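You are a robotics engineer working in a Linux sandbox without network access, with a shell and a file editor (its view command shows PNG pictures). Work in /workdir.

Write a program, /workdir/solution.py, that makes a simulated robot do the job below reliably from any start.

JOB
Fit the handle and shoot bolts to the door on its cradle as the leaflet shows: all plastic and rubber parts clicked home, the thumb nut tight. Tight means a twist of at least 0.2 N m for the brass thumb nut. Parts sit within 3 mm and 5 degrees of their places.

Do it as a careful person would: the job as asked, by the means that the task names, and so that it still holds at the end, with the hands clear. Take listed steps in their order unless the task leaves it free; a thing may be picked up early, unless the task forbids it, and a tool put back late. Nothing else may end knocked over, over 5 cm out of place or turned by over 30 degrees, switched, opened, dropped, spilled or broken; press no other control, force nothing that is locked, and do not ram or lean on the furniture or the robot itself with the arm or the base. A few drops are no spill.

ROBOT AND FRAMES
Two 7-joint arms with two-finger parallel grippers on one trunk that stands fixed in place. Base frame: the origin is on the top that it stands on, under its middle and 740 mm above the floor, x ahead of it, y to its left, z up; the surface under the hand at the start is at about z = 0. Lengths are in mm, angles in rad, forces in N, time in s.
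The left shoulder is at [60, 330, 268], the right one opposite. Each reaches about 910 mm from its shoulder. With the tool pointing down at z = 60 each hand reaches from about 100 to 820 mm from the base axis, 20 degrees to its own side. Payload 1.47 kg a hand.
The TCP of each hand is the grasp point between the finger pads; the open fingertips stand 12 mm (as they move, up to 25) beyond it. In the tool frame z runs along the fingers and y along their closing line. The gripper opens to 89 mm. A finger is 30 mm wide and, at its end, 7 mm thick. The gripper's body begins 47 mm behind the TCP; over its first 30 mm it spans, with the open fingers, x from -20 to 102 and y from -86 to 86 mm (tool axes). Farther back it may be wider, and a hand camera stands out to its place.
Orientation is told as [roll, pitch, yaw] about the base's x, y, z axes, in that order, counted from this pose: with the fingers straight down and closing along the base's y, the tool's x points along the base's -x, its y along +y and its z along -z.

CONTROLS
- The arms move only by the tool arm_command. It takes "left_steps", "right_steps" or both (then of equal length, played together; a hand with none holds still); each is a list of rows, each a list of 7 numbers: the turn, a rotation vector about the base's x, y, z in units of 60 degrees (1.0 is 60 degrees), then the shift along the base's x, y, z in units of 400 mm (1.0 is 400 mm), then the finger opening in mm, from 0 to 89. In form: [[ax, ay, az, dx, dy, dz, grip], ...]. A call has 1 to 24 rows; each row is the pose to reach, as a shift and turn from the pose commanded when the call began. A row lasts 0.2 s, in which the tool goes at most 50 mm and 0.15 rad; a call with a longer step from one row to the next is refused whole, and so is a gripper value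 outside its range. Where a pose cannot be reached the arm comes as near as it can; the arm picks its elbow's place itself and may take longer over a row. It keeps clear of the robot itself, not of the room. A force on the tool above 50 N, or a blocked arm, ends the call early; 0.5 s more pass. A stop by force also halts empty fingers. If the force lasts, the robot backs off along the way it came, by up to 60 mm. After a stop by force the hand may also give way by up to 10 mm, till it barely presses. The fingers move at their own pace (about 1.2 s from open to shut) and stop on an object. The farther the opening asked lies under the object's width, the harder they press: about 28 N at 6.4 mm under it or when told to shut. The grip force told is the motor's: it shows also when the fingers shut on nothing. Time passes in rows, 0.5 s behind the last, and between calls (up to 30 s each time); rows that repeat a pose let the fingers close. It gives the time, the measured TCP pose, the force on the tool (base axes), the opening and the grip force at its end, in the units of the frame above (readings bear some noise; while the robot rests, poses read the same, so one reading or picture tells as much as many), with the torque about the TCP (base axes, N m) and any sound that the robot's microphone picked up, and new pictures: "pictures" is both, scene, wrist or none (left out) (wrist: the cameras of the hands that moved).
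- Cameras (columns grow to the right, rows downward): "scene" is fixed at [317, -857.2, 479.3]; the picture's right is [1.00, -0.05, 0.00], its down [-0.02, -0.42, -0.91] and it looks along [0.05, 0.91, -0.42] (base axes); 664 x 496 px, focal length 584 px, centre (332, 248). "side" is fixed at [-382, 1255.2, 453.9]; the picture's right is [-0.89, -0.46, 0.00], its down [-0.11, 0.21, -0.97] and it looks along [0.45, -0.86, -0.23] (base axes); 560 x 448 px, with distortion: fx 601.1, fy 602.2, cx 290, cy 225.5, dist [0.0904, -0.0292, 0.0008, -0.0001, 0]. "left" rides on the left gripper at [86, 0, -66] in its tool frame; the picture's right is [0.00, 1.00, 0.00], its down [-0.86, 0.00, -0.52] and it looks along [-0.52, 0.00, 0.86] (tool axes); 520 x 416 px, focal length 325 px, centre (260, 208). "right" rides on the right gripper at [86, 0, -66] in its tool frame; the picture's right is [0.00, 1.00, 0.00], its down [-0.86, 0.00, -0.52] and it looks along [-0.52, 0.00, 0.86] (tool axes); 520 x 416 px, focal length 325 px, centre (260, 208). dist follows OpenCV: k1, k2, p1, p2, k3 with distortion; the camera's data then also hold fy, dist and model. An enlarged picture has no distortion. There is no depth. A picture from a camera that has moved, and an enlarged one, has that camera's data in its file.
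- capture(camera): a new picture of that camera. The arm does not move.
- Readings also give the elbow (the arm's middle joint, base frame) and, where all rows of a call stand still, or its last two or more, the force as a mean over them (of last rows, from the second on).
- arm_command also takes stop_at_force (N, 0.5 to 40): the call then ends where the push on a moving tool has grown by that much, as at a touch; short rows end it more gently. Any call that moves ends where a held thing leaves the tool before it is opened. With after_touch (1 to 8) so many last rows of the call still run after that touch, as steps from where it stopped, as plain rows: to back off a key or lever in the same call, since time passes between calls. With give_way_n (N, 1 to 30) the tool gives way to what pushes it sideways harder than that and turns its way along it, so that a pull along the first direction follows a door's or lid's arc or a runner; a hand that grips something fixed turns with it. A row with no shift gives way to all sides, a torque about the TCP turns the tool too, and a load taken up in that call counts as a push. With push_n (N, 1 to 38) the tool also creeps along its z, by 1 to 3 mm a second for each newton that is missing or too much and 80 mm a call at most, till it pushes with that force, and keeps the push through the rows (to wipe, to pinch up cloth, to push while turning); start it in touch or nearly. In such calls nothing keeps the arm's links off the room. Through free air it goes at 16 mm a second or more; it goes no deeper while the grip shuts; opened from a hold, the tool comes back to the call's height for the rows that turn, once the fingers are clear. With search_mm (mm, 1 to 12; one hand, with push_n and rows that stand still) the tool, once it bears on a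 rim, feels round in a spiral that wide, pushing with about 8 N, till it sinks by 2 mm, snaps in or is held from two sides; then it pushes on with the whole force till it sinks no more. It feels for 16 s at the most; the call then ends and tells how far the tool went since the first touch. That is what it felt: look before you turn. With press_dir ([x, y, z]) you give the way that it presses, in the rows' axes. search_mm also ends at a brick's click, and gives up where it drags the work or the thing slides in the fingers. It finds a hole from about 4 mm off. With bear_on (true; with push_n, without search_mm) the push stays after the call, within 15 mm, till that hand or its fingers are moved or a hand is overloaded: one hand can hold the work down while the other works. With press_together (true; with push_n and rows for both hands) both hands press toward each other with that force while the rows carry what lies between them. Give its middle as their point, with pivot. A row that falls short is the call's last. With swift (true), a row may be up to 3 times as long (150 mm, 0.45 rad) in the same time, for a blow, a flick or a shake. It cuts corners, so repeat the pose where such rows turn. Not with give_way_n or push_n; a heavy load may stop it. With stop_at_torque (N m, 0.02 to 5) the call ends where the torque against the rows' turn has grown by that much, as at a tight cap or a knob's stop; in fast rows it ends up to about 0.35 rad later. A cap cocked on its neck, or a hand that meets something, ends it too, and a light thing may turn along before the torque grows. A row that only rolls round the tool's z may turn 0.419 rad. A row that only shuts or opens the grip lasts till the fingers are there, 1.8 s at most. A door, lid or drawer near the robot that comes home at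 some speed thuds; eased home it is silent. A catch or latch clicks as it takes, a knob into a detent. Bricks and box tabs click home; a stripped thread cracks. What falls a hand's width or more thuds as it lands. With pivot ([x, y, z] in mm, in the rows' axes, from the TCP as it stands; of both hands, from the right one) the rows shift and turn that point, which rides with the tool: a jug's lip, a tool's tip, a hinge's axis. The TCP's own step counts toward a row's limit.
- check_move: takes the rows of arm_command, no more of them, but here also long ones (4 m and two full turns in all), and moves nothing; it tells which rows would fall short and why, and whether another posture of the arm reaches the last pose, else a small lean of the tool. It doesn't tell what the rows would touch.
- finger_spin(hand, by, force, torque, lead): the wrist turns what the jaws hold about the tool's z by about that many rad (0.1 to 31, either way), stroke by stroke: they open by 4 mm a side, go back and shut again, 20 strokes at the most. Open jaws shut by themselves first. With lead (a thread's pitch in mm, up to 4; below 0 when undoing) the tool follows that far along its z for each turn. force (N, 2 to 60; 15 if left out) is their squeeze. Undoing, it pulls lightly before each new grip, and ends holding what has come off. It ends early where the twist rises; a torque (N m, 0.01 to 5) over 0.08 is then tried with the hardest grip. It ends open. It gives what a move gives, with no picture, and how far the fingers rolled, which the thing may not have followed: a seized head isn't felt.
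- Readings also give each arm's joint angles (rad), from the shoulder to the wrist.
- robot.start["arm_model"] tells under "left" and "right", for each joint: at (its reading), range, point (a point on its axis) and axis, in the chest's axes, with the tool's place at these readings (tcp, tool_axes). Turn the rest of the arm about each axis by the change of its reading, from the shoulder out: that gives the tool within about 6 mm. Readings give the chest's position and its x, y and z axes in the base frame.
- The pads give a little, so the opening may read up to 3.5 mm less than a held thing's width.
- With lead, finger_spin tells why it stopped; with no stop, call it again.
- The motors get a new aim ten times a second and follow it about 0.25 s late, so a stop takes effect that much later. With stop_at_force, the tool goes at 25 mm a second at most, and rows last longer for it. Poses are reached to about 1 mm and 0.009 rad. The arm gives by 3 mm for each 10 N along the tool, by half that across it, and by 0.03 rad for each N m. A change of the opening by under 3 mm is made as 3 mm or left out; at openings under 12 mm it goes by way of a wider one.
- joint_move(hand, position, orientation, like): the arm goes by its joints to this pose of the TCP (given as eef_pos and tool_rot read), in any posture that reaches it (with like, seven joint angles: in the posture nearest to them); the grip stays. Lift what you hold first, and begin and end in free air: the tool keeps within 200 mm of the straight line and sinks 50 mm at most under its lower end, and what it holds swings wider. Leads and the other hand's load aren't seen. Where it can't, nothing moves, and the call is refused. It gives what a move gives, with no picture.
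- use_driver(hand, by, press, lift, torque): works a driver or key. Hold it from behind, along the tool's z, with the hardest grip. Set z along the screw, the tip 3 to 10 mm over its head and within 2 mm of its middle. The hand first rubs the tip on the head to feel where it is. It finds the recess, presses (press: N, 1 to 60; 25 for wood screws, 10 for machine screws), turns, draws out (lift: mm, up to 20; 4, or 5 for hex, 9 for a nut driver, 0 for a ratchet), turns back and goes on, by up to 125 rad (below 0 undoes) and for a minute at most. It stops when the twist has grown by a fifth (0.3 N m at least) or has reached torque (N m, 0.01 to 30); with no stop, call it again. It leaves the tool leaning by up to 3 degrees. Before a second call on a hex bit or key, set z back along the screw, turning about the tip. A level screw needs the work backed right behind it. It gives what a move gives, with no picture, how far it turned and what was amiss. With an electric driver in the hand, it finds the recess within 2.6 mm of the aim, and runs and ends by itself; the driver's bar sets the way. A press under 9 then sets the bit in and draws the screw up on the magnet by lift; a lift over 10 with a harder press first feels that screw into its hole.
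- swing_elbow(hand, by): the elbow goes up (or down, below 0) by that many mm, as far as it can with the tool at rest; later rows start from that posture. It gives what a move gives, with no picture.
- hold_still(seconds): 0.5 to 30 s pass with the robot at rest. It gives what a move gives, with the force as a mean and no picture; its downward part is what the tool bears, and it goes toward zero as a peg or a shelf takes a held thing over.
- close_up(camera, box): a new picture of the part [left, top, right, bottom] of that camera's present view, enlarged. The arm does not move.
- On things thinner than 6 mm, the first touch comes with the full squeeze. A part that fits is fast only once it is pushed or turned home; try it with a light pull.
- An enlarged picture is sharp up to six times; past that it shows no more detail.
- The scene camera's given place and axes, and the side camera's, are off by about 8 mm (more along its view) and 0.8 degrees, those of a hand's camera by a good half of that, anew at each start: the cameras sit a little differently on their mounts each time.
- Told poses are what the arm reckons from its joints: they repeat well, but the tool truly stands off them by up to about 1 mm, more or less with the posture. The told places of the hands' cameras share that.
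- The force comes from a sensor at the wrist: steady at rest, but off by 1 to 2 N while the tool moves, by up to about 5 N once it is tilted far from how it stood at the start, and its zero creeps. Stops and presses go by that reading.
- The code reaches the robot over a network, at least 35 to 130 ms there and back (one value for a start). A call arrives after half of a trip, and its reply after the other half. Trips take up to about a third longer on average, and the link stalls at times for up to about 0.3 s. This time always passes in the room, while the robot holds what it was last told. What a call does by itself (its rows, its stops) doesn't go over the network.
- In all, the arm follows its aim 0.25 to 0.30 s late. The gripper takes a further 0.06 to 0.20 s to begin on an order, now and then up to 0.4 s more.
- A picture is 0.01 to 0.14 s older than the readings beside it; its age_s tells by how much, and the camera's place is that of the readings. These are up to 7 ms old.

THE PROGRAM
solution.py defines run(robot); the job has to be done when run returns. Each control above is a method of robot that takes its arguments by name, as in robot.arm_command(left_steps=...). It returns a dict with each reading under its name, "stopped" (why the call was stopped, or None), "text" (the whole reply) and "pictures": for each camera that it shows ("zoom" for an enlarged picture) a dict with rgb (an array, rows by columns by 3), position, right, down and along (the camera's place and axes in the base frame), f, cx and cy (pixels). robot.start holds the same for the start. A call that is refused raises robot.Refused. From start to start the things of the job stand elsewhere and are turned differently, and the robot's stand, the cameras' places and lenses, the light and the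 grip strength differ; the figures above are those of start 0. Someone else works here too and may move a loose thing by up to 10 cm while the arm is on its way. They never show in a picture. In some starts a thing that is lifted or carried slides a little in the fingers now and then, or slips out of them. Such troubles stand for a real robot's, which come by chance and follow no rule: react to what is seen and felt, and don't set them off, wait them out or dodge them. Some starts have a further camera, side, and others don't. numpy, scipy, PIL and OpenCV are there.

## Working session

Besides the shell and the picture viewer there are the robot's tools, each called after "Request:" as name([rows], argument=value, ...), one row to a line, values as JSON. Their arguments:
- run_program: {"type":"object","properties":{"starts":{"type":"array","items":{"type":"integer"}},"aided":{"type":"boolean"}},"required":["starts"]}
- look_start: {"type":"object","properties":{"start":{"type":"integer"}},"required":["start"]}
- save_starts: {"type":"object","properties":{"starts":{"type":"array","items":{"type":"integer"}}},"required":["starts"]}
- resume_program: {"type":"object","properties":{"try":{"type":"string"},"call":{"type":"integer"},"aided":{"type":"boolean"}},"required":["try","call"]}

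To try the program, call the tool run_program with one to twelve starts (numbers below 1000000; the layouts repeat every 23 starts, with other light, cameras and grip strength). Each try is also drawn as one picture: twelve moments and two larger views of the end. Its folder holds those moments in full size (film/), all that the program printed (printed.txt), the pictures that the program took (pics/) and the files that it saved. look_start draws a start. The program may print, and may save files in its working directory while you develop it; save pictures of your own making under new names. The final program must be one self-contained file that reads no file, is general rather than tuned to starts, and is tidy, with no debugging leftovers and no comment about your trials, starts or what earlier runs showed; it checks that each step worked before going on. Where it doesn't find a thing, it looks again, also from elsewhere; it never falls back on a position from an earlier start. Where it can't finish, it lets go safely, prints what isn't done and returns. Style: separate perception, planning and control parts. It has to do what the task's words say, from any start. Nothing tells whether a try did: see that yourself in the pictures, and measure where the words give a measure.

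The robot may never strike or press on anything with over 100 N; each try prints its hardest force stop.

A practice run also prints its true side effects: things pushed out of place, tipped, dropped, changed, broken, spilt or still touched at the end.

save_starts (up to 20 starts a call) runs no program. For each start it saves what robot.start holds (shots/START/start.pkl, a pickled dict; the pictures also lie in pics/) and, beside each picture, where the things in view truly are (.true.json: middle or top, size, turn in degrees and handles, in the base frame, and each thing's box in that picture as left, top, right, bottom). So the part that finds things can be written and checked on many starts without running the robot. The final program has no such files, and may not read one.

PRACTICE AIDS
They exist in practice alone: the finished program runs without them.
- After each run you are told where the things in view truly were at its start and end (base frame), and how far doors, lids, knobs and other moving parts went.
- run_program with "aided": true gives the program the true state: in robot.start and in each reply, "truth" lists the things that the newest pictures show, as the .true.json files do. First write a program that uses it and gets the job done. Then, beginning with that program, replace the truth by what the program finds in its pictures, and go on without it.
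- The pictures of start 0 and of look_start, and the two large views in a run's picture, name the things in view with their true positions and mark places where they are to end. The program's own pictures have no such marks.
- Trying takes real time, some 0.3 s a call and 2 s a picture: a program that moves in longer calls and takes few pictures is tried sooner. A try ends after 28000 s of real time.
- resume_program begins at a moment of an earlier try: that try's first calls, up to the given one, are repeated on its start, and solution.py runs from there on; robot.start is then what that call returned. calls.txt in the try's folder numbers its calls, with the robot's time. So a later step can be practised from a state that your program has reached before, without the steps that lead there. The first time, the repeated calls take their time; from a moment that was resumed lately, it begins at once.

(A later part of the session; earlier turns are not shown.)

Request:
run_program(starts=[6,16,17,3,5,8])

```text
start 6: the program ran to its end; ended at 1535 s after 874 calls; force stops 1, the hardest at 50 N; side effects: none; picture: runs/030_start6/film.png
truly, at the start (base frame, mm): door handle middle [486.0, 272.0, 43.0], turned 116.0 degrees; loft door panel middle [449.0, 23.0, 13.0], turned -89.0 degrees; bolt crank middle [124.0, 235.0, 8.0], turned 40.0 degrees; shoot bolt middle [315.0, 317.0, 19.0], turned -4.0 degrees; shoot bolt middle [311.0, 272.0, 19.0], turned -4.0 degrees; spindle washer middle [393.0, -234.0, 23.0], turned -91.0 degrees; spindle bush middle [176.0, 51.0, 7.0], turned -125.0 degrees; push-on clip middle [237.0, 50.0, 18.0], turned -94.0 degrees; door buffer middle [491.0, -195.0, 8.0], turned -67.0 degrees; push-on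 clip middle [582.0, -336.0, 6.0], turned 1.0 degrees; door buffer middle [117.0, -173.0, 8.0], turned 110.0 degrees; bolt guide middle [364.0, -456.0, 7.0], turned 118.0 degrees; bolt guide middle [514.0, -341.0, 7.0], turned 56.0 degrees; bolt guide middle [175.0, -91.0, 10.0], turned 163.0 degrees; bolt guide middle [224.0, -452.0, 7.0], turned -160.0 degrees; brass thumb nut middle [279.0, -233.0, 21.0], turned 134.0 degrees
truly, at the end (base frame, mm): door handle middle [260.0, -7.0, 55.0], turned -90.0 degrees; loft door panel middle [279.0, 25.0, 65.0], turned -90.0 degrees; bolt crank middle [260.0, 25.0, 74.0], turned 90.0 degrees; shoot bolt middle [280.0, -69.0, 72.0], turned -90.0 degrees; shoot bolt middle [240.0, 120.0, 72.0], turned 90.0 degrees; spindle washer middle [260.0, 25.0, 83.0], turned -91.0 degrees; spindle bush middle [260.0, 25.0, 60.0], turned 145.0 degrees; push-on clip middle [240.0, 25.0, 80.0], turned -173.0 degrees; door buffer middle [321.0, -125.0, 69.0], turned -57.0 degrees; push-on clip middle [280.0, 25.0, 80.0], turned -171.0 degrees; door buffer middle [321.0, 175.0, 69.0], turned -170.0 degrees; bolt guide middle [240.0, 165.0, 73.0], turned -90.0 degrees; bolt guide middle [280.0, -115.0, 73.0], turned -91.0 degrees; bolt guide middle [280.0, -45.0, 73.0], turned -90.0 degrees; bolt guide middle [240.0, 95.0, 73.0], turned -89.0 degrees; brass thumb nut middle [260.0, 25.0, 91.0], turned 130.0 degrees

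END calls 874 sim 1535.2 real 1571 cpu 193

start 16: the program ran to its end; ended at 1095 s after 619 calls; force stops 0; side effects: none; picture: runs/030_start16/film.png
truly, at the start (base frame, mm): door handle middle [458.0, -49.0, 43.0], turned -166.0 degrees; loft door panel middle [455.0, -366.0, 13.0], turned -90.0 degrees; bolt crank middle [172.0, -1.0, 8.0], turned -171.0 degrees; shoot bolt middle [286.0, -72.0, 19.0], turned -3.0 degrees; shoot bolt middle [283.0, -117.0, 19.0], turned -3.0 degrees; spindle washer middle [410.0, -636.0, 23.0], turned -90.0 degrees; spindle bush middle [252.0, -599.0, 9.0], turned 74.0 degrees; push-on clip middle [273.0, -314.0, 18.0], turned 89.0 degrees; door buffer middle [474.0, -762.0, 8.0], turned -130.0 degrees; push-on clip middle [96.0, -682.0, 6.0], turned -178.0 degrees; door buffer middle [191.0, -609.0, 11.0], turned 168.0 degrees; bolt guide middle [227.0, -823.0, 7.0], turned -140.0 degrees; bolt guide middle [148.0, -512.0, 7.0], turned 32.0 degrees; bolt guide middle [494.0, -662.0, 7.0], turned 130.0 degrees; bolt guide middle [42.0, -499.0, 7.0], turned -107.0 degrees; brass thumb nut middle [254.0, -731.0, 21.0], turned 43.0 degrees
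truly, at the end (base frame, mm): door handle middle [260.0, -406.0, 55.0], turned -90.0 degrees; loft door panel middle [279.0, -374.0, 65.0], turned -90.0 degrees; bolt crank middle [260.0, -374.0, 74.0], turned 89.0 degrees; shoot bolt middle [240.0, -280.0, 72.0], turned 90.0 degrees; shoot bolt middle [280.0, -469.0, 72.0], turned -90.0 degrees; spindle washer middle [261.0, -375.0, 83.0], turned 0.0 degrees; spindle bush middle [260.0, -375.0, 59.0], turned 150.0 degrees; push-on clip middle [240.0, -374.0, 80.0], turned -91.0 degrees; door buffer middle [322.0, -524.0, 69.0], turned -155.0 degrees; push-on clip middle [280.0, -375.0, 80.0], turned -44.0 degrees; door buffer middle [321.0, -224.0, 69.0], turned 104.0 degrees; bolt guide middle [281.0, -514.0, 73.0], turned -89.0 degrees; bolt guide middle [240.0, -235.0, 73.0], turned 90.0 degrees; bolt guide middle [240.0, -305.0, 73.0], turned -89.0 degrees; bolt guide middle [281.0, -444.0, 73.0], turned -89.0 degrees; brass thumb nut middle [260.0, -375.0, 91.0], turned 30.0 degrees

END calls 619 sim 1094.9 real 1114 cpu 96

start 17: the program ran to its end; ended at 1237 s after 714 calls; force stops 0; side effects: none; picture: runs/030_start17/film.png
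truly, at the start (base frame, mm): door handle middle [490.0, 415.0, 43.0], turned -70.0 degrees; loft door panel middle [459.0, 128.0, 13.0], turned -90.0 degrees; bolt crank middle [313.0, 501.0, 8.0], turned 6.0 degrees; shoot bolt middle [267.0, 427.0, 19.0], turned -1.0 degrees; shoot bolt middle [267.0, 381.0, 19.0], turned -1.0 degrees; spindle washer middle [410.0, -136.0, 23.0], turned -90.0 degrees; spindle bush middle [340.0, -92.0, 7.0], turned -18.0 degrees; push-on clip middle [293.0, -101.0, 6.0], turned -127.0 degrees; door buffer middle [487.0, -154.0, 8.0], turned 73.0 degrees; push-on clip middle [505.0, -81.0, 6.0], turned 10.0 degrees; door buffer middle [152.0, -34.0, 8.0], turned -35.0 degrees; bolt guide middle [316.0, -298.0, 7.0], turned -57.0 degrees; bolt guide middle [480.0, -280.0, 7.0], turned 134.0 degrees; bolt guide middle [32.0, -126.0, 7.0], turned 16.0 degrees; bolt guide middle [121.0, -215.0, 7.0], turned -88.0 degrees; brass thumb nut middle [320.0, 18.0, 19.0], turned -147.0 degrees
truly, at the end (base frame, mm): door handle middle [260.0, 93.0, 55.0], turned -90.0 degrees; loft door panel middle [279.0, 124.0, 65.0], turned -90.0 degrees; bolt crank middle [260.0, 125.0, 74.0], turned -91.0 degrees; shoot bolt middle [240.0, 219.0, 72.0], turned 90.0 degrees; shoot bolt middle [281.0, 30.0, 72.0], turned -90.0 degrees; spindle washer middle [261.0, 125.0, 83.0], turned -91.0 degrees; spindle bush middle [260.0, 124.0, 59.0], turned 26.0 degrees; push-on clip middle [280.0, 124.0, 80.0], turned 160.0 degrees; door buffer middle [322.0, -25.0, 69.0], turned 45.0 degrees; push-on clip middle [240.0, 125.0, 80.0], turned 42.0 degrees; door buffer middle [321.0, 275.0, 69.0], turned -136.0 degrees; bolt guide middle [240.0, 194.0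, 73.0], turned -90.0 degrees; bolt guide middle [240.0, 264.0, 73.0], turned 89.0 degrees; bolt guide middle [281.0, 54.0, 73.0], turned -90.0 degrees; bolt guide middle [281.0, -16.0, 73.0], turned 90.0 degrees; brass thumb nut middle [260.0, 125.0, 91.0], turned -163.0 degrees

END calls 714 sim 1236.7 real 1163 cpu 121

start 3: the program ran to its end; ended at 1250 s after 702 calls; force stops 0; side effects: none; picture: runs/030_start3/film.png
truly, at the start (base frame, mm): door handle middle [541.0, 484.0, 43.0], turned -56.0 degrees; loft door panel middle [445.0, 77.0, 13.0], turned -92.0 degrees; bolt crank middle [557.0, 379.0, 8.0], turned 17.0 degrees; shoot bolt middle [253.0, 424.0, 19.0], turned -8.0 degrees; shoot bolt middle [246.0, 378.0, 19.0], turned -8.0 degrees; spindle washer middle [432.0, -169.0, 23.0], turned -90.0 degrees; spindle bush middle [275.0, -384.0, 7.0], turned 129.0 degrees; push-on clip middle [289.0, -271.0, 20.0], turned -27.0 degrees; door buffer middle [411.0, -363.0, 8.0], turned 159.0 degrees; push-on clip middle [175.0, -301.0, 6.0], turned -57.0 degrees; door buffer middle [257.0, -334.0, 8.0], turned 80.0 degrees; bolt guide middle [557.0, -189.0, 7.0], turned 117.0 degrees; bolt guide middle [131.0, 121.0, 7.0], turned -99.0 degrees; bolt guide middle [112.0, -7.0, 7.0], turned -156.0 degrees; bolt guide middle [573.0, -238.0, 7.0], turned 92.0 degrees; brass thumb nut middle [140.0, -107.0, 7.0], turned 164.0 degrees
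truly, at the end (base frame, mm): door handle middle [260.0, 44.0, 55.0], turned -90.0 degrees; loft door panel middle [279.0, 75.0, 65.0], turned -90.0 degrees; bolt crank middle [260.0, 75.0, 74.0], turned -90.0 degrees; shoot bolt middle [241.0, 170.0, 72.0], turned 90.0 degrees; shoot bolt middle [280.0, -19.0, 72.0], turned -90.0 degrees; spindle washer middle [261.0, 75.0, 83.0], turned -15.0 degrees; spindle bush middle [260.0, 75.0, 59.0], turned 109.0 degrees; push-on clip middle [280.0, 75.0, 80.0], turned -131.0 degrees; door buffer middle [321.0, -75.0, 69.0], turned -6.0 degrees; push-on clip middle [240.0, 75.0, 80.0], turned -10.0 degrees; door buffer middle [321.0, 225.0, 69.0], turned -152.0 degrees; bolt guide middle [280.0, -65.0, 73.0], turned 90.0 degrees; bolt guide middle [240.0, 215.0, 73.0], turned -90.0 degrees; bolt guide middle [240.0, 145.0, 73.0], turned -90.0 degrees; bolt guide middle [280.0, 5.0, 73.0], turned 90.0 degrees; brass thumb nut middle [260.0, 75.0, 91.0], turned 91.0 degrees

END calls 702 sim 1250.0 real 1250 cpu 129

start 5: the program ran to its end; ended at 1343 s after 842 calls; force stops 0; side effects: none; picture: runs/030_start5/film.png
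truly, at the start (base frame, mm): door handle middle [468.0, -45.0, 43.0], turned 94.0 degrees; loft door panel middle [454.0, -348.0, 13.0], turned -92.0 degrees; bolt crank middle [68.0, -101.0, 8.0], turned 112.0 degrees; shoot bolt middle [267.0, -66.0, 19.0], turned -1.0 degrees; shoot bolt middle [266.0, -112.0, 19.0], turned -1.0 degrees; spindle washer middle [410.0, -636.0, 23.0], turned -90.0 degrees; spindle bush middle [135.0, -667.0, 7.0], turned -103.0 degrees; push-on clip middle [430.0, -807.0, 6.0], turned 95.0 degrees; door buffer middle [166.0, -535.0, 8.0], turned 46.0 degrees; push-on clip middle [451.0, -566.0, 6.0], turned -116.0 degrees; door buffer middle [531.0, -685.0, 8.0], turned 160.0 degrees; bolt guide middle [59.0, -490.0, 7.0], turned -139.0 degrees; bolt guide middle [48.0, -600.0, 7.0], turned -142.0 degrees; bolt guide middle [120.0, -468.0, 7.0], turned -7.0 degrees; bolt guide middle [35.0, -691.0, 7.0], turned -4.0 degrees; brass thumb nut middle [315.0, -475.0, 19.0], turned -119.0 degrees
truly, at the end (base frame, mm): door handle middle [260.0, -406.0, 55.0], turned -90.0 degrees; loft door panel middle [279.0, -375.0, 65.0], turned -90.0 degrees; bolt crank middle [260.0, -375.0, 74.0], turned 90.0 degrees; shoot bolt middle [281.0, -469.0, 72.0], turned -90.0 degrees; shoot bolt middle [240.0, -280.0, 72.0], turned 90.0 degrees; spindle washer middle [260.0, -374.0, 83.0], turned -76.0 degrees; spindle bush middle [261.0, -375.0, 60.0], turned -149.0 degrees; push-on clip middle [240.0, -375.0, 80.0], turned 0.0 degrees; door buffer middle [321.0, -525.0, 69.0], turned 92.0 degrees; push-on clip middle [280.0, -375.0, 80.0], turned -161.0 degrees; door buffer middle [322.0, -225.0, 69.0], turned -79.0 degrees; bolt guide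 middle [241.0, -235.0, 73.0], turned -90.0 degrees; bolt guide middle [280.0, -515.0, 73.0], turned -91.0 degrees; bolt guide middle [241.0, -305.0, 73.0], turned -91.0 degrees; bolt guide middle [280.0, -445.0, 73.0], turned -90.0 degrees; brass thumb nut middle [260.0, -375.0, 91.0], turned 148.0 degrees

END calls 842 sim 1342.8 real 1303 cpu 150

start 8: the program ran to its end; ended at 1100 s after 669 calls; force stops 0; side effects: none; picture: runs/030_start8/film.png
truly, at the start (base frame, mm): door handle middle [640.0, -65.0, 43.0], turned 100.0 degrees; loft door panel middle [453.0, -408.0, 13.0], turned -87.0 degrees; bolt crank middle [428.0, -25.0, 8.0], turned 10.0 degrees; shoot bolt middle [189.0, -77.0, 19.0], turned -3.0 degrees; shoot bolt middle [186.0, -123.0, 19.0], turned -3.0 degrees; spindle washer middle [410.0, -636.0, 23.0], turned -90.0 degrees; spindle bush middle [65.0, -691.0, 7.0], turned -51.0 degrees; push-on clip middle [233.0, -345.0, 18.0], turned -66.0 degrees; door buffer middle [123.0, -454.0, 8.0], turned 8.0 degrees; push-on clip middle [253.0, -407.0, 18.0], turned -56.0 degrees; door buffer middle [162.0, -585.0, 8.0], turned -92.0 degrees; bolt guide middle [430.0, -820.0, 7.0], turned -83.0 degrees; bolt guide middle [69.0, -749.0, 7.0], turned -72.0 degrees; bolt guide middle [155.0, -852.0, 7.0], turned 2.0 degrees; bolt guide middle [520.0, -704.0, 7.0], turned 152.0 degrees; brass thumb nut middle [380.0, -706.0, 21.0], turned -141.0 degrees
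truly, at the end (base frame, mm): door handle middle [260.0, -406.0, 55.0], turned -91.0 degrees; loft door panel middle [279.0, -375.0, 65.0], turned -90.0 degrees; bolt crank middle [261.0, -375.0, 74.0], turned -90.0 degrees; shoot bolt middle [241.0, -280.0, 72.0], turned 90.0 degrees; shoot bolt middle [281.0, -469.0, 72.0], turned -90.0 degrees; spindle washer middle [261.0, -375.0, 83.0], turned -91.0 degrees; spindle bush middle [260.0, -375.0, 59.0], turned -8.0 degrees; push-on clip middle [281.0, -375.0, 80.0], turned 39.0 degrees; door buffer middle [321.0, -525.0, 69.0], turned 94.0 degrees; push-on clip middle [241.0, -375.0, 80.0], turned -11.0 degrees; door buffer middle [322.0, -225.0, 69.0], turned -149.0 degrees; bolt guide middle [241.0, -235.0, 73.0], turned -90.0 degrees; bolt guide middle [280.0, -445.0, 73.0], turned -90.0 degrees; bolt guide middle [280.0, -515.0, 73.0], turned -90.0 degrees; bolt guide middle [241.0, -305.0, 73.0], turned -89.0 degrees; brass thumb nut middle [260.0, -375.0, 91.0], turned -54.0 degrees

END calls 669 sim 1099.9 real 1093 cpu 105
```

```bash
cd /workdir && for s in 6 16 17 3 5 8; do echo "== $s"; grep -c "'snap'" runs/030_start$s/out.txt; grep -v "^done\|^ *[0-9.]* [<>]" runs/030_start$s/printed.txt | cut -c1-200 | head -30; done; cat dev/trace.py; cat dev/v.py
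```

```text
== 6
9

END calls 874 sim 1535.2 real 1571 cpu 193
== 16
9

END calls 619 sim 1094.9 real 1114 cpu 96
== 17
9

END calls 714 sim 1236.7 real 1163 cpu 121
== 3
9

END calls 702 sim 1250.0 real 1250 cpu 129
== 5
9

END calls 842 sim 1342.8 real 1303 cpu 150
== 8
9

END calls 669 sim 1099.9 real 1093 cpu 105
VERBOSE=True
def _fmt(v):
    if isinstance(v,Fit): return 'Fit(%s s%.2f n%d)'%(_fmt(v.pose),v.score,v.seen)
    if isinstance(v,Grip): return 'Grip(%s %s w%.0f/%.0f room%.1f hold%s -> %s)'%(v.hand.name[0],_fmt(v.tool),v.width,v.opening,v.room,apply(inverse(v.part)@v.tool,fingertip(v.width)*Z).round(1).tolist(),_fmt(v.part))
    if isinstance(v,np.ndarray) and v.shape==(4,4): return '[%.1f %.1f %.1f y%.1f t%.1f]'%(*v[:3,3],np.degrees(yaw_of(v)),np.degrees(angle(v[:3,2],Z)))
    if isinstance(v,np.ndarray): return str(v.round(1).tolist())
    if isinstance(v,Thing): return '%s@%s'%(v.kind.name if v.kind else 'thing',_fmt(v.pose))
    if isinstance(v,(Kind,Hand)): return v.name
    if isinstance(v,float): return '%.2f'%v
    if isinstance(v,Berth): return 'B'+_fmt(v.pose)
    if isinstance(v,(tuple,list)): return '('+' '.join(_fmt(x) for x in v[:4])+')'
    if isinstance(v,(View,Solids,Shape,Planner,dict)): return '.'
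    return str(v)
_depth=[0]; _pics=[0]
def _draw(view,shape,T,others,tag):
    im=np.clip(view.rgb,0,255).astype(np.uint8).copy()
    P,t=edges_in_sight(shape,T,view,others)
    for u in view.project(P): cv2.circle(im,tuple(int(v) for v in u*16),10,(0,255,0),-1,cv2.LINE_AA,4)
    _pics[0]+=1; name='f%03d_%s'%(_pics[0],tag); cv2.imwrite(name+'.jpg',im[...,::-1]); return name
def _wrapf(name,getargs):
    f=globals()[name]
    def g(*a,**k):
        _depth[0]+=1
        try: r=f(*a,**k)
        finally: _depth[0]-=1
        if _depth[0]==0 or name=='fit' and _depth[0]==100:
            shape,T,views,others=getargs(*a,**k); tag=''
            if isinstance(r,Fit):
                tag=' '.join(_draw(v,shape,r.pose,others,name) for v in views[:2])
                kinds=[q for q in KINDS if q.shape is shape]
                if kinds: tag+=' share '+_fmt([outline_share(kinds[0],r.pose,v,others) for v in views[:2]])+' misfit %.1f'%kinds[0].misfit(r.pose,T)
            print('  >',name,_fmt(T),'=',_fmt(r),tag)
        return r
    globals()[name]=g
_wrapf('fit',lambda shape,T,views,slack,reaches=None,others=None,frame=None:(shape,T,views,others))
_wrapf('best_fit',lambda shape,poses,views,slack,reaches,others=None:(shape,poses[0] if poses else np.eye(4),views,others))
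_wrapf('pose_from_one',lambda kind,hint,view,others:(kind.shape,hint,[view],others))
_wrapf('pose_from_two',lambda kind,hints,views,others:(kind.shape,hints[0],views,others))
_wrapf('pose_in_hand',lambda kind,T,tool,view:(kind.shape,T,[view],None))
_wrapf('find_door',lambda view,c,a,b:(DOOR,at(*c),[view],None))
def _wrapm(cls,name,quiet=False,after=None):
    f=getattr(cls,name)
    def g(self,*a,**k):
        t=_tm.process_time()
        if not quiet: print('==',name,*map(_fmt,a))
        _depth[0]+=quiet
        try: r=f(self,*a,**k)
        finally: _depth[0]-=quiet
        if r is not None and not quiet or name in('journey','placement','touch','shove'): print('  <',name,_fmt(r),'%.1fs'%(_tm.process_time()-t))
        if after: after(self,_tm.process_time()-t)
        return r
    setattr(cls,name,g)
def _show(b,t): print('  scan %.1fs:'%t,'; '.join('%s%s %.2f %s t%.0f'%('' if p in b.loose() else '?',p.kind.name,p.score,p.middle.round().astype(int).tolist(),np.degrees(angle(p.pose[:3,2],Z))) for p in b.things if p.kind and p.loose))
_wrapm(Bench,'scan',True,_show)
for _n in('journey','placement','touch','shove'): _wrapm(Planner,_n,True)
for _n in('calibrate','inspect','pick','place','recover','make_room','shove','lower'): _wrapm(Worker,_n)
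for _n in('fit_parts','seat_under','press','tighten','try_twist','carry_door','clear_cradle'): _wrapm(Fitter,_n)
_mc=mount_correction
def mount_correction(s):
    r=_mc(s); print('  mount',np.degrees(turn_vector(r[0][:3,:3])),r[0][:3,3],_fmt(r[1]),'spread %.2f'%r[2]); return r
_sas=seat_as_seen
def seat_as_seen(seat,*a):
    r=_sas(seat,*a); print('  seat shift',(r-seat)[:3,3]); return r
"""v.py RUN START [from_t] [to_t] [level]: compact log. level 0: events only, 1: + fits, 2: all"""
import sys,re,glob
run,start=int(sys.argv[1]),sys.argv[2]
t0=float(sys.argv[3]) if len(sys.argv)>3 else 0; t1=float(sys.argv[4]) if len(sys.argv)>4 else 1e9
lv=int(sys.argv[5]) if len(sys.argv)>5 else 0
t=0
for l in open(glob.glob('/workdir/runs/%03d_start%s/out.txt'%(run,start))[0]):
    l=l.rstrip()
    m=re.match(r'#\d+ t([\d.]+)',l)
    if m: t=float(m.group(1))
    if not t0<=t<=t1: continue
    l=re.sub(r",? ?'stops so far': '[^']*'",'',l).replace(' {}','')
    l=re.sub(r",? ?'hardest press of[^']*': '[^']*'",'',l).replace(' {}','').replace("'stop_at_force'",'saf').replace("'press_dir': [0, 0, -1], ",'').replace('it sank and bears again, or is held from two sides','sank').replace('bolt guide','guide'); l=re.sub(r'<bound method.*','',l); l=re.sub(r'(f\d+)_\w+',r'\1',l)
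    if l.startswith('#'):
        odd='REFUSED' in l or 'heard' in l or re.search(r'g[\d.]+/\d+ +[a-zA-Z]{2}',l) and not re.search(r'STOP \d+ \(\w+ hand\): F *$',l)
        if lv>=2 or odd or lv==1 and ('STOP' in l or 'push_n' in l): print(l[:260])
    elif l.startswith('  >') or l.startswith('  seat'):
        if lv>=1: print(re.sub(r'^(  > \w+) \[.*?\] =',r'\1',l)[:200])
    elif l.startswith('  scan'):
        if lv>=1: print(l[:900].replace('bolt guide','guide').replace('shoot bolt','bolt').replace(', ',','))
    elif l.startswith('  < route') or l.startswith('  < journey') or l.startswith('  < placement'):
        print(re.sub(r' -> \[.*?\]','',l,count=1)[:230])
    elif l.startswith('==') or l.startswith('  <'):
        if re.match(r'== (pick|place|lower|seat_under)',l) or re.match(r'  < \w+ True',l) or l.startswith('  < seat_under') : continue
        if lv>=1 or l.startswith('  <') and 'touch' not in l or re.match('== (recover|make_room)',l): print('%.0f'%t,l[:120])
    elif l.strip(): print('%.0f'%t,l[:250])
```

View /workdir/runs/030_start6/film.png

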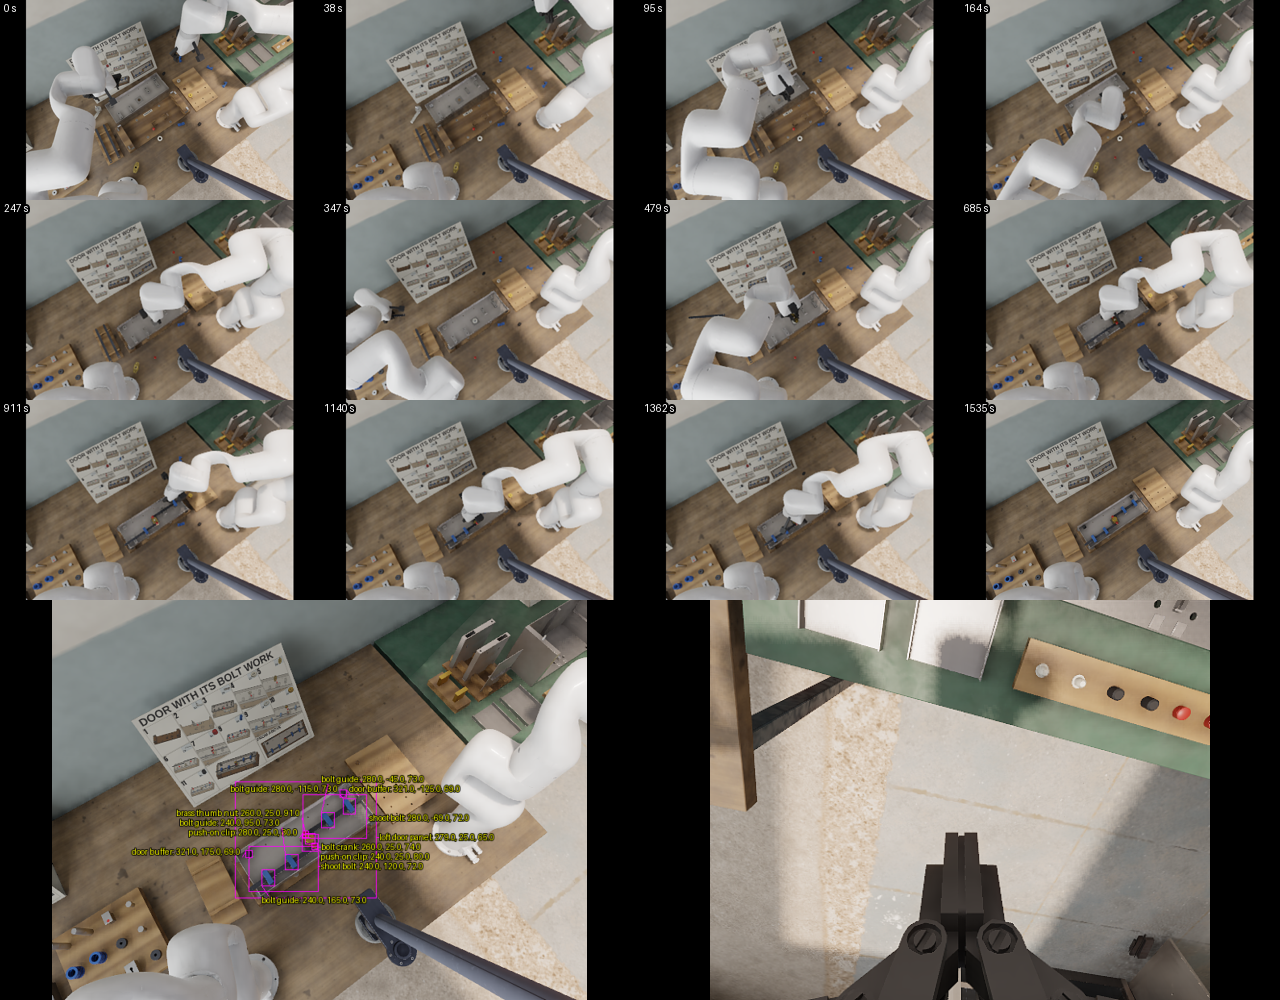

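```bash
cd /workdir && for s in 6 16 17 3 5 8; do echo "== $s"; python dev/v.py 30 $s 0 9999 0 | grep -v "< journey\|heard': 'snap'}\|done:\|< calibrate\|mount\|< try_twist\|finger_spin" | cut -c1-210; done
```

```text
== 6
104 == recover left
104 the clip is not where it was seen
109   < inspect False 1.1s
#169 t258.2 arm_c {'push_n': 8, 'search_mm': 3} r 259.5,31.1,98.1 0.009,0.007,1.571 F0.2,-0.5,0.7 g25.5/28 STOP 4 (right hand): sank {'the right tool went since the first touch': [-1.0, -1.8, -11.5]}
#172 t267.7 arm_c {'push_n': 8, 'search_mm': 3} r 259.4,30.7,84.0 -0.005,0.004,1.562 F0.4,-0.2,2.5 g25.5/28 STOP 4 (right hand): sank {'the right tool went since the first touch': [-0.7, -1.0, -13.7]}
292 == make_room crank@[123.5 236.1 0.0 y130.1 t0.2] (B[260.1 26.9 66.0 y-0.0 t0.0])
298 == make_room crank@[125.2 235.5 1.3 y130.1 t0.4] (B[260.1 26.9 66.0 y-0.0 t0.0])
298   < shove (left [111.7 195.6 31.4 y-128.8 t148.2] [20.0, 34.6, 0.0]) 5.6s
323 == make_room crank@[144.0 264.1 1.0 y150.2 t0.4] (B[260.1 26.9 66.0 y-0.0 t0.0])
348 == make_room crank@[144.0 264.1 1.0 y150.2 t0.4] (B[260.1 26.9 66.0 y-0.0 t0.0])
348   < shove (left [141.3 237.7 29.8 y-15.0 t133.8] [15.5, 58.0, 0.0]) 5.7s
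370 == make_room crank@[146.9 272.4 1.4 y152.5 t0.5] (B[260.1 26.9 66.0 y-0.0 t0.0])
370   < shove (left [136.4 247.1 31.4 y-100.3 t133.8] [20.0, 34.6, 0.0]) 3.9s
384 the left hand did not get there: row 9 (row 9: the arm would meet the robot's body; short by 7.0 mm and 0.0 rad)
391 == make_room crank@[146.9 272.6 1.3 y152.4 t0.3] (B[260.1 26.9 66.0 y-0.0 t0.0])
391   < shove (left [137.2 250.0 29.1 y-30.0 t138.3] [20.0, 34.6, 0.0]) 3.6s
#245 joint_move REFUSED it found no way there; nothing moved
405 the left hand did not get there: row 1 (row 1: the arm would meet the robot's body; short by 4.0 mm and 0.052 rad)
412 == make_room crank@[146.9 272.7 1.3 y152.5 t0.4] (B[260.1 26.9 66.0 y-0.0 t0.0])
412   < shove (left [169.0 308.6 29.4 y87.6 t137.9] [-15.5, -58.0, 0.0]) 4.9s
436 == make_room crank@[127.6 236.8 5.9 y-54.0 t177.3] (B[260.1 26.9 66.0 y-0.0 t0.0])
436   < shove None 0.4s
436   < shove False 0.4s
436 no way was found to take the crank
442 == make_room crank@[128.3 237.3 0.9 y125.9 t0.1] (B[260.1 26.9 66.0 y-0.0 t0.0])
442   < shove (left [166.7 250.6 28.7 y-75.0 t138.3] [-38.6, -10.4, 0.0]) 5.3s
#299 t492.5 arm_c {'push_n': 8, 'search_mm': 3} l 262.0,26.0,103.0 0.002,-0.436,3.14 F0.3,0.2,0.8 g18.0/28 STOP 4 (left hand): sank {'the left tool went since the first touch': [-2.4, 1.4, -15.5]}
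556 == recover right
556 the right hand did not get there: row 3 (row 3: the arm would meet the other arm; short by 15.0 mm and 0.0 rad)
  < placement Grip(l [282.6 -35.1 101.0 y90.3 t171.4] w12/21 room3.3 hold[63.5, 0.2, 1.4]) 0.0s
#416 t692.7 arm_c {'push_n': 8, 'search_mm': 3} r 289.3,25.0,101.8 -0.003,0.004,0.015 F-0.1,-0.3,1.6 g13.5/28 STOP 4 (right hand): sank {'the right tool went since the first touch': [1.1, -1.3, -6.7]}
#443 t743.2 arm_c {'push_n': 8, 'search_mm': 3} r 290.5,19.8,101.0 0.002,0.01,-0.244 F0.4,-0.3,1.5 g13.5/28 STOP 4 (right hand): sank {'the right tool went since the first touch': [-0.8, -4.4, -6.4]}
#453 t754.2 arm_c  r 289.0,12.5,104.4 0.002,0.176,-0.787 F0.6,0.6,0.8 g22.8/0 STOP 1 (right hand): the force on the tool passed its limit at 50 N (the readings are from after the stop)
756 == recover right
756 the fingers did not shut on the clip as they should
  < placement Grip(r [277.5 -137.1 93.7 y-90.2 t135.7] w38/47 room3.4 hold[1.1, 6.0, 3.3]) 0.0s
#552 t904.8 arm_c {'push_n': 8, 'search_mm': 3} r 280.4,-138.9,91.4 0.005,-0.792,1.579 F-0.3,0.0,1.9 g38.0/27 STOP 4 (right hand): sank {'the right tool went since the first touch': [1.9, -1.9, -5.7]}
  < placement Grip(r [238.8 165.4 103.4 y0.5 t176.3] w14/23 room3.2 hold[1.5, 0.9, 5.1]) 0.0s
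#574 t938.2 arm_c {'push_n': 8, 'search_mm': 3} r 241.7,164.0,103.9 -0.005,-0.073,3.141 F0.3,-0.5,1.6 g14.0/28 STOP 4 (right hand): sank {'the right tool went since the first touch': [2.3, -0.7, -6.4]}
#615 joint_move REFUSED it found no way there; nothing moved
1153   < lower False 0.0s
#743 t1192.0 arm_c {'push_n': 8, 'search_mm': 3} r 259.0,23.8,118.5 0.002,0.012,-1.833 F1.0,0.9,0.6 g24.0/28 STOP 4 (right hand): sank {'the right tool went since the first touch': [-1.9, -4.3, -7.3]}
#755 t1362.2 finge {'by': 31, 'force': 20, 'torque': 0.27, 'lead': 1} r 260.1,24.4,114.4 0.004,0.0,-1.147 F0.6,0.4,0.1 g37.5/0 the twist at the wrist rose to the torque asked for {, 'fingers rolled': 3.613, 'st
1369 the thumb nut resists 0.28 N m, 1.1 mm above its seat
  < placement Grip(r [272.7 -304.8 44.4 y-75.8 t152.5] w16/25 room1.5 hold[2.0, 6.2, 3.6]) 0.0s
#806 t1430.2 arm_c {'push_n': 8, 'search_mm': 3} r 323.6,-125.1,95.4 0.002,0.171,-0.002 F-0.2,-0.9,1.3 g15.5/28 STOP 4 (right hand): sank {'the right tool went since the first touch': [0.0, -2.4, -5.7]}
#844 joint_move REFUSED it found no way there; nothing moved
  < placement Grip(r [301.2 177.9 89.1 y-179.7 t155.0] w16/21 room1.9 hold[1.7, 7.5, -0.7]) 0.0s
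1535 All steps are done.
== 16
#204 joint_move REFUSED it found no way there; nothing moved
#318 t505.8 arm_c {'push_n': 8, 'search_mm': 3} r 281.5,-537.4,91.5 -0.003,-0.632,1.592 F0.2,-0.2,0.5 g38.0/27 STOP 4 (right hand): sank {'the right tool went since the first touch': [-0.1, 0.4, -3.2]}
#356 joint_move REFUSED it found no way there; nothing moved
#375 joint_move REFUSED it found no way there; nothing moved
#511 t937.1 finge {'by': 31, 'force': 20, 'torque': 0.27, 'lead': 1} r 260.5,-373.5,113.6 -0.002,0.016,1.354 F0.0,-0.1,-0.5 g37.6/0 the twist at the wrist rose to the torque asked for {'fingers rolled': 5.498, 
946 the thumb nut resists 0.28 N m, -0.6 mm above its seat
1095 All steps are done.
== 17
364 == recover left
365 the shoot bolt is not where it was seen
394 == recover right
396 the fingers did not shut on the shoot bolt as they should
  < placement Grip(l [279.3 71.2 98.4 y90.0 t163.4] w12/21 room1.9 hold[47.5, 1.5, 4.2]) 0.0s
#493 joint_move REFUSED it found no way there; nothing moved
#612 t1082.0 finge {'by': 31, 'force': 20, 'torque': 0.27, 'lead': 1} r 260.2,125.2,113.9 0.009,-0.012,2.632 F0.3,0.5,-0.5 g37.6/0 the twist at the wrist rose to the torque asked for {'fingers rolled': 5.411, '
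1089 the thumb nut resists 0.29 N m, -0.3 mm above its seat
#688 joint_move REFUSED it found no way there; nothing moved
1237 All steps are done.
== 3
#165 t268.2 arm_c {'push_n': 8, 'search_mm': 3} r 259.9,75.5,99.6 -0.007,0.178,-1.586 F-0.4,-2.4,0.2 g25.3/28 STOP 4 (right hand): sank {'the right tool went since the first touch': [-0.7, -0.8, -6.6]}
#168 t273.1 arm_c {'push_n': 8, 'search_mm': 3} r 260.0,74.3,89.9 0.002,0.193,-1.585 F-0.8,-1.9,-0.2 g25.3/28 STOP 4 (right hand): sank {'the right tool went since the first touch': [-0.4, -2.8, -7.0]}
275   < lower False 0.0s
433 == recover right
434 the clip is not where it was seen
437   < inspect False 1.2s
#282 t451.1 arm_c  r 285.3,-265.3,103.2 -0.006,-0.176,2.102 F-0.3,0.1,0.3 g0.0/19 STOP 1 (right hand): the held thing left the tool
#283 t451.9 joint  r 285.1,-265.3,102.9 -0.006,-0.176,2.102 F-0.2,0.1,0.4 g0.0/21 stopped (right hand): the held thing left the tool
457 == recover right
458 the fingers don't hold the clip as they should
463   < inspect False 1.2s
#339 t534.7 arm_c {'push_n': 8, 'search_mm': 3} r 300.5,84.6,92.9 -0.006,-0.626,-2.597 F-0.4,0.4,2.6 g14.1/28 STOP 4 (right hand): sank {'the right tool went since the first touch': [1.5, -3.0, -6.9]}
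#412 t653.9 arm_c {'push_n': 8, 'search_mm': 3} l 238.7,143.6,101.5 -0.023,0.002,-3.135 F1.0,0.6,2.0 g14.1/28 STOP 4 (left hand): sank {'the left tool went since the first touch': [-1.3, -1.3, -2.8]}
  < placement Grip(l [462.8 67.7 29.8 y-179.6 t164.5] w20/29 room1.5 hold[7.9, -2.9, 3.2]) 0.0s
#499 t795.6 arm_c  r 559.0,-238.5,58.2 -0.004,0.004,-3.105 F0.1,0.0,0.2 g0.0/14 STOP 1 (right hand): the held thing left the tool
#500 t796.2 arm_c  r 559.1,-238.5,58.3 -0.004,0.005,-3.105 F-0.1,0.0,0.1 g0.0/22 STOP 1 (right hand): the held thing left the tool
796 == recover right
797 the fingers don't hold the guide as they should
#542 t870.0 joint  r 447.6,-40.4,51.5 0.002,0.003,1.572 F0.3,0.1,0.0 g0.0/15 stopped (right hand): the held thing left the tool
870 == recover right
#543 t870.5 arm_c  r 447.4,-40.5,51.4 0.002,0.003,1.572 F0.2,0.1,0.0 g0.0/23 STOP 1 (right hand): the held thing left the tool
872 the right arm was stopped: stopped (right hand): the held thing left the tool; the commanded pose is now the measured one
#617 t1125.0 finge {'by': 31, 'force': 20, 'torque': 0.27, 'lead': 1} r 259.9,75.2,114.8 0.0,-0.011,-2.845 F0.1,-0.1,0.3 g37.6/0 the twist at the wrist rose to the torque asked for {'fingers rolled': 1.885, 'st
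1135 the thumb nut resists 0.30 N m, 0.9 mm above its seat
1250 All steps are done.
== 5
147   < inspect False 1.9s
153   < inspect False 1.7s
#110 t174.5 joint  r 272.9,-371.6,158.9 -0.002,-0.169,-3.012 F-0.1,0.3,-0.1 g0.0/20 stopped (right hand): the held thing left the tool
174 == recover right
175 the right arm was stopped: stopped (right hand): the held thing left the tool; the commanded pose is now the measured one
181   < inspect False 15.0s
259   < lower False 0.0s
276   < lower False 0.0s
363   < inspect False 1.8s
371   < inspect False 1.7s
379   < inspect False 1.9s
389   < inspect False 1.8s
395   < inspect False 1.6s
402   < inspect False 1.6s
407 == make_room bush@[270.8 -187.4 46.4 y0.4 t82.5] (B[258.5 -373.7 58.0 y0.4 t0.0])
413   < inspect False 1.6s
419   < inspect False 1.7s
426   < inspect False 1.6s
434   < inspect False 1.7s
440   < inspect False 1.6s
450   < inspect False 2.0s
456   < inspect False 2.0s
#400 t530.9 arm_c {'push_n': 8, 'search_mm': 3} r 264.5,-373.8,99.8 -0.002,0.18,0.009 F-1.0,-0.7,1.1 g18.0/28 STOP 4 (right hand): sank {'the right tool went since the first touch': [-0.3, -0.8, -15.5]}
#414 joint_move REFUSED it found no way there; nothing moved
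#701 t995.7 arm_c {'push_n': 8, 'search_mm': 3} r 262.6,-372.5,121.9 -0.002,0.18,0.531 F-0.5,0.1,1.0 g24.0/27 STOP 4 (right hand): sank {'the right tool went since the first touch': [-3.6, -1.0, -7.5]}
#713 t1166.5 finge {'by': 31, 'force': 20, 'torque': 0.27, 'lead': 1} r 259.8,-374.1,113.9 0.005,-0.005,1.258 F-0.1,0.2,0.1 g37.6/0 the twist at the wrist rose to the torque asked for {'fingers rolled': 5.393, 
1173 the thumb nut resists 0.29 N m, 0.3 mm above its seat
#779 t1260.3 joint  r 402.7,-734.8,68.8 -0.004,0.241,-2.838 F-2.1,-1.5,-0.1 g0.0/23 stopped (right hand): the held thing left the tool
1260 == recover right
1262 the right arm was stopped: stopped (right hand): the held thing left the tool; the commanded pose is now the measured one
1266   < inspect False 2.0s
1343 All steps are done.
== 8
#210 joint_move REFUSED it found no way there; nothing moved
596   < lower False 0.0s
610   < lower False 0.0s
#483 t690.9 arm_c {'push_n': 8, 'search_mm': 3} r 280.3,-467.4,91.2 0.0,-0.63,1.575 F0.0,-0.6,0.5 g38.1/27 STOP 4 (right hand): sank {'the right tool went since the first touch': [-1.9, -1.2, -6.0]}
#513 t735.1 arm_c {'push_n': 8, 'search_mm': 3} r 279.4,-533.6,93.2 -0.002,-0.454,1.573 F0.9,-0.2,0.2 g38.1/28 STOP 4 (right hand): sank {'the right tool went since the first touch': [0.0, -1.5, -5.8]}
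#565 t946.0 finge {'by': 31, 'force': 20, 'torque': 0.27, 'lead': 1} r 260.5,-374.9,115.4 0.011,-0.01,1.319 F0.5,-0.4,-0.8 g36.3/0 the twist at the wrist rose to the torque asked for {'fingers rolled': 1.466, '
952 the thumb nut resists 0.29 N m, 0.6 mm above its seat
1100 All steps are done.
```

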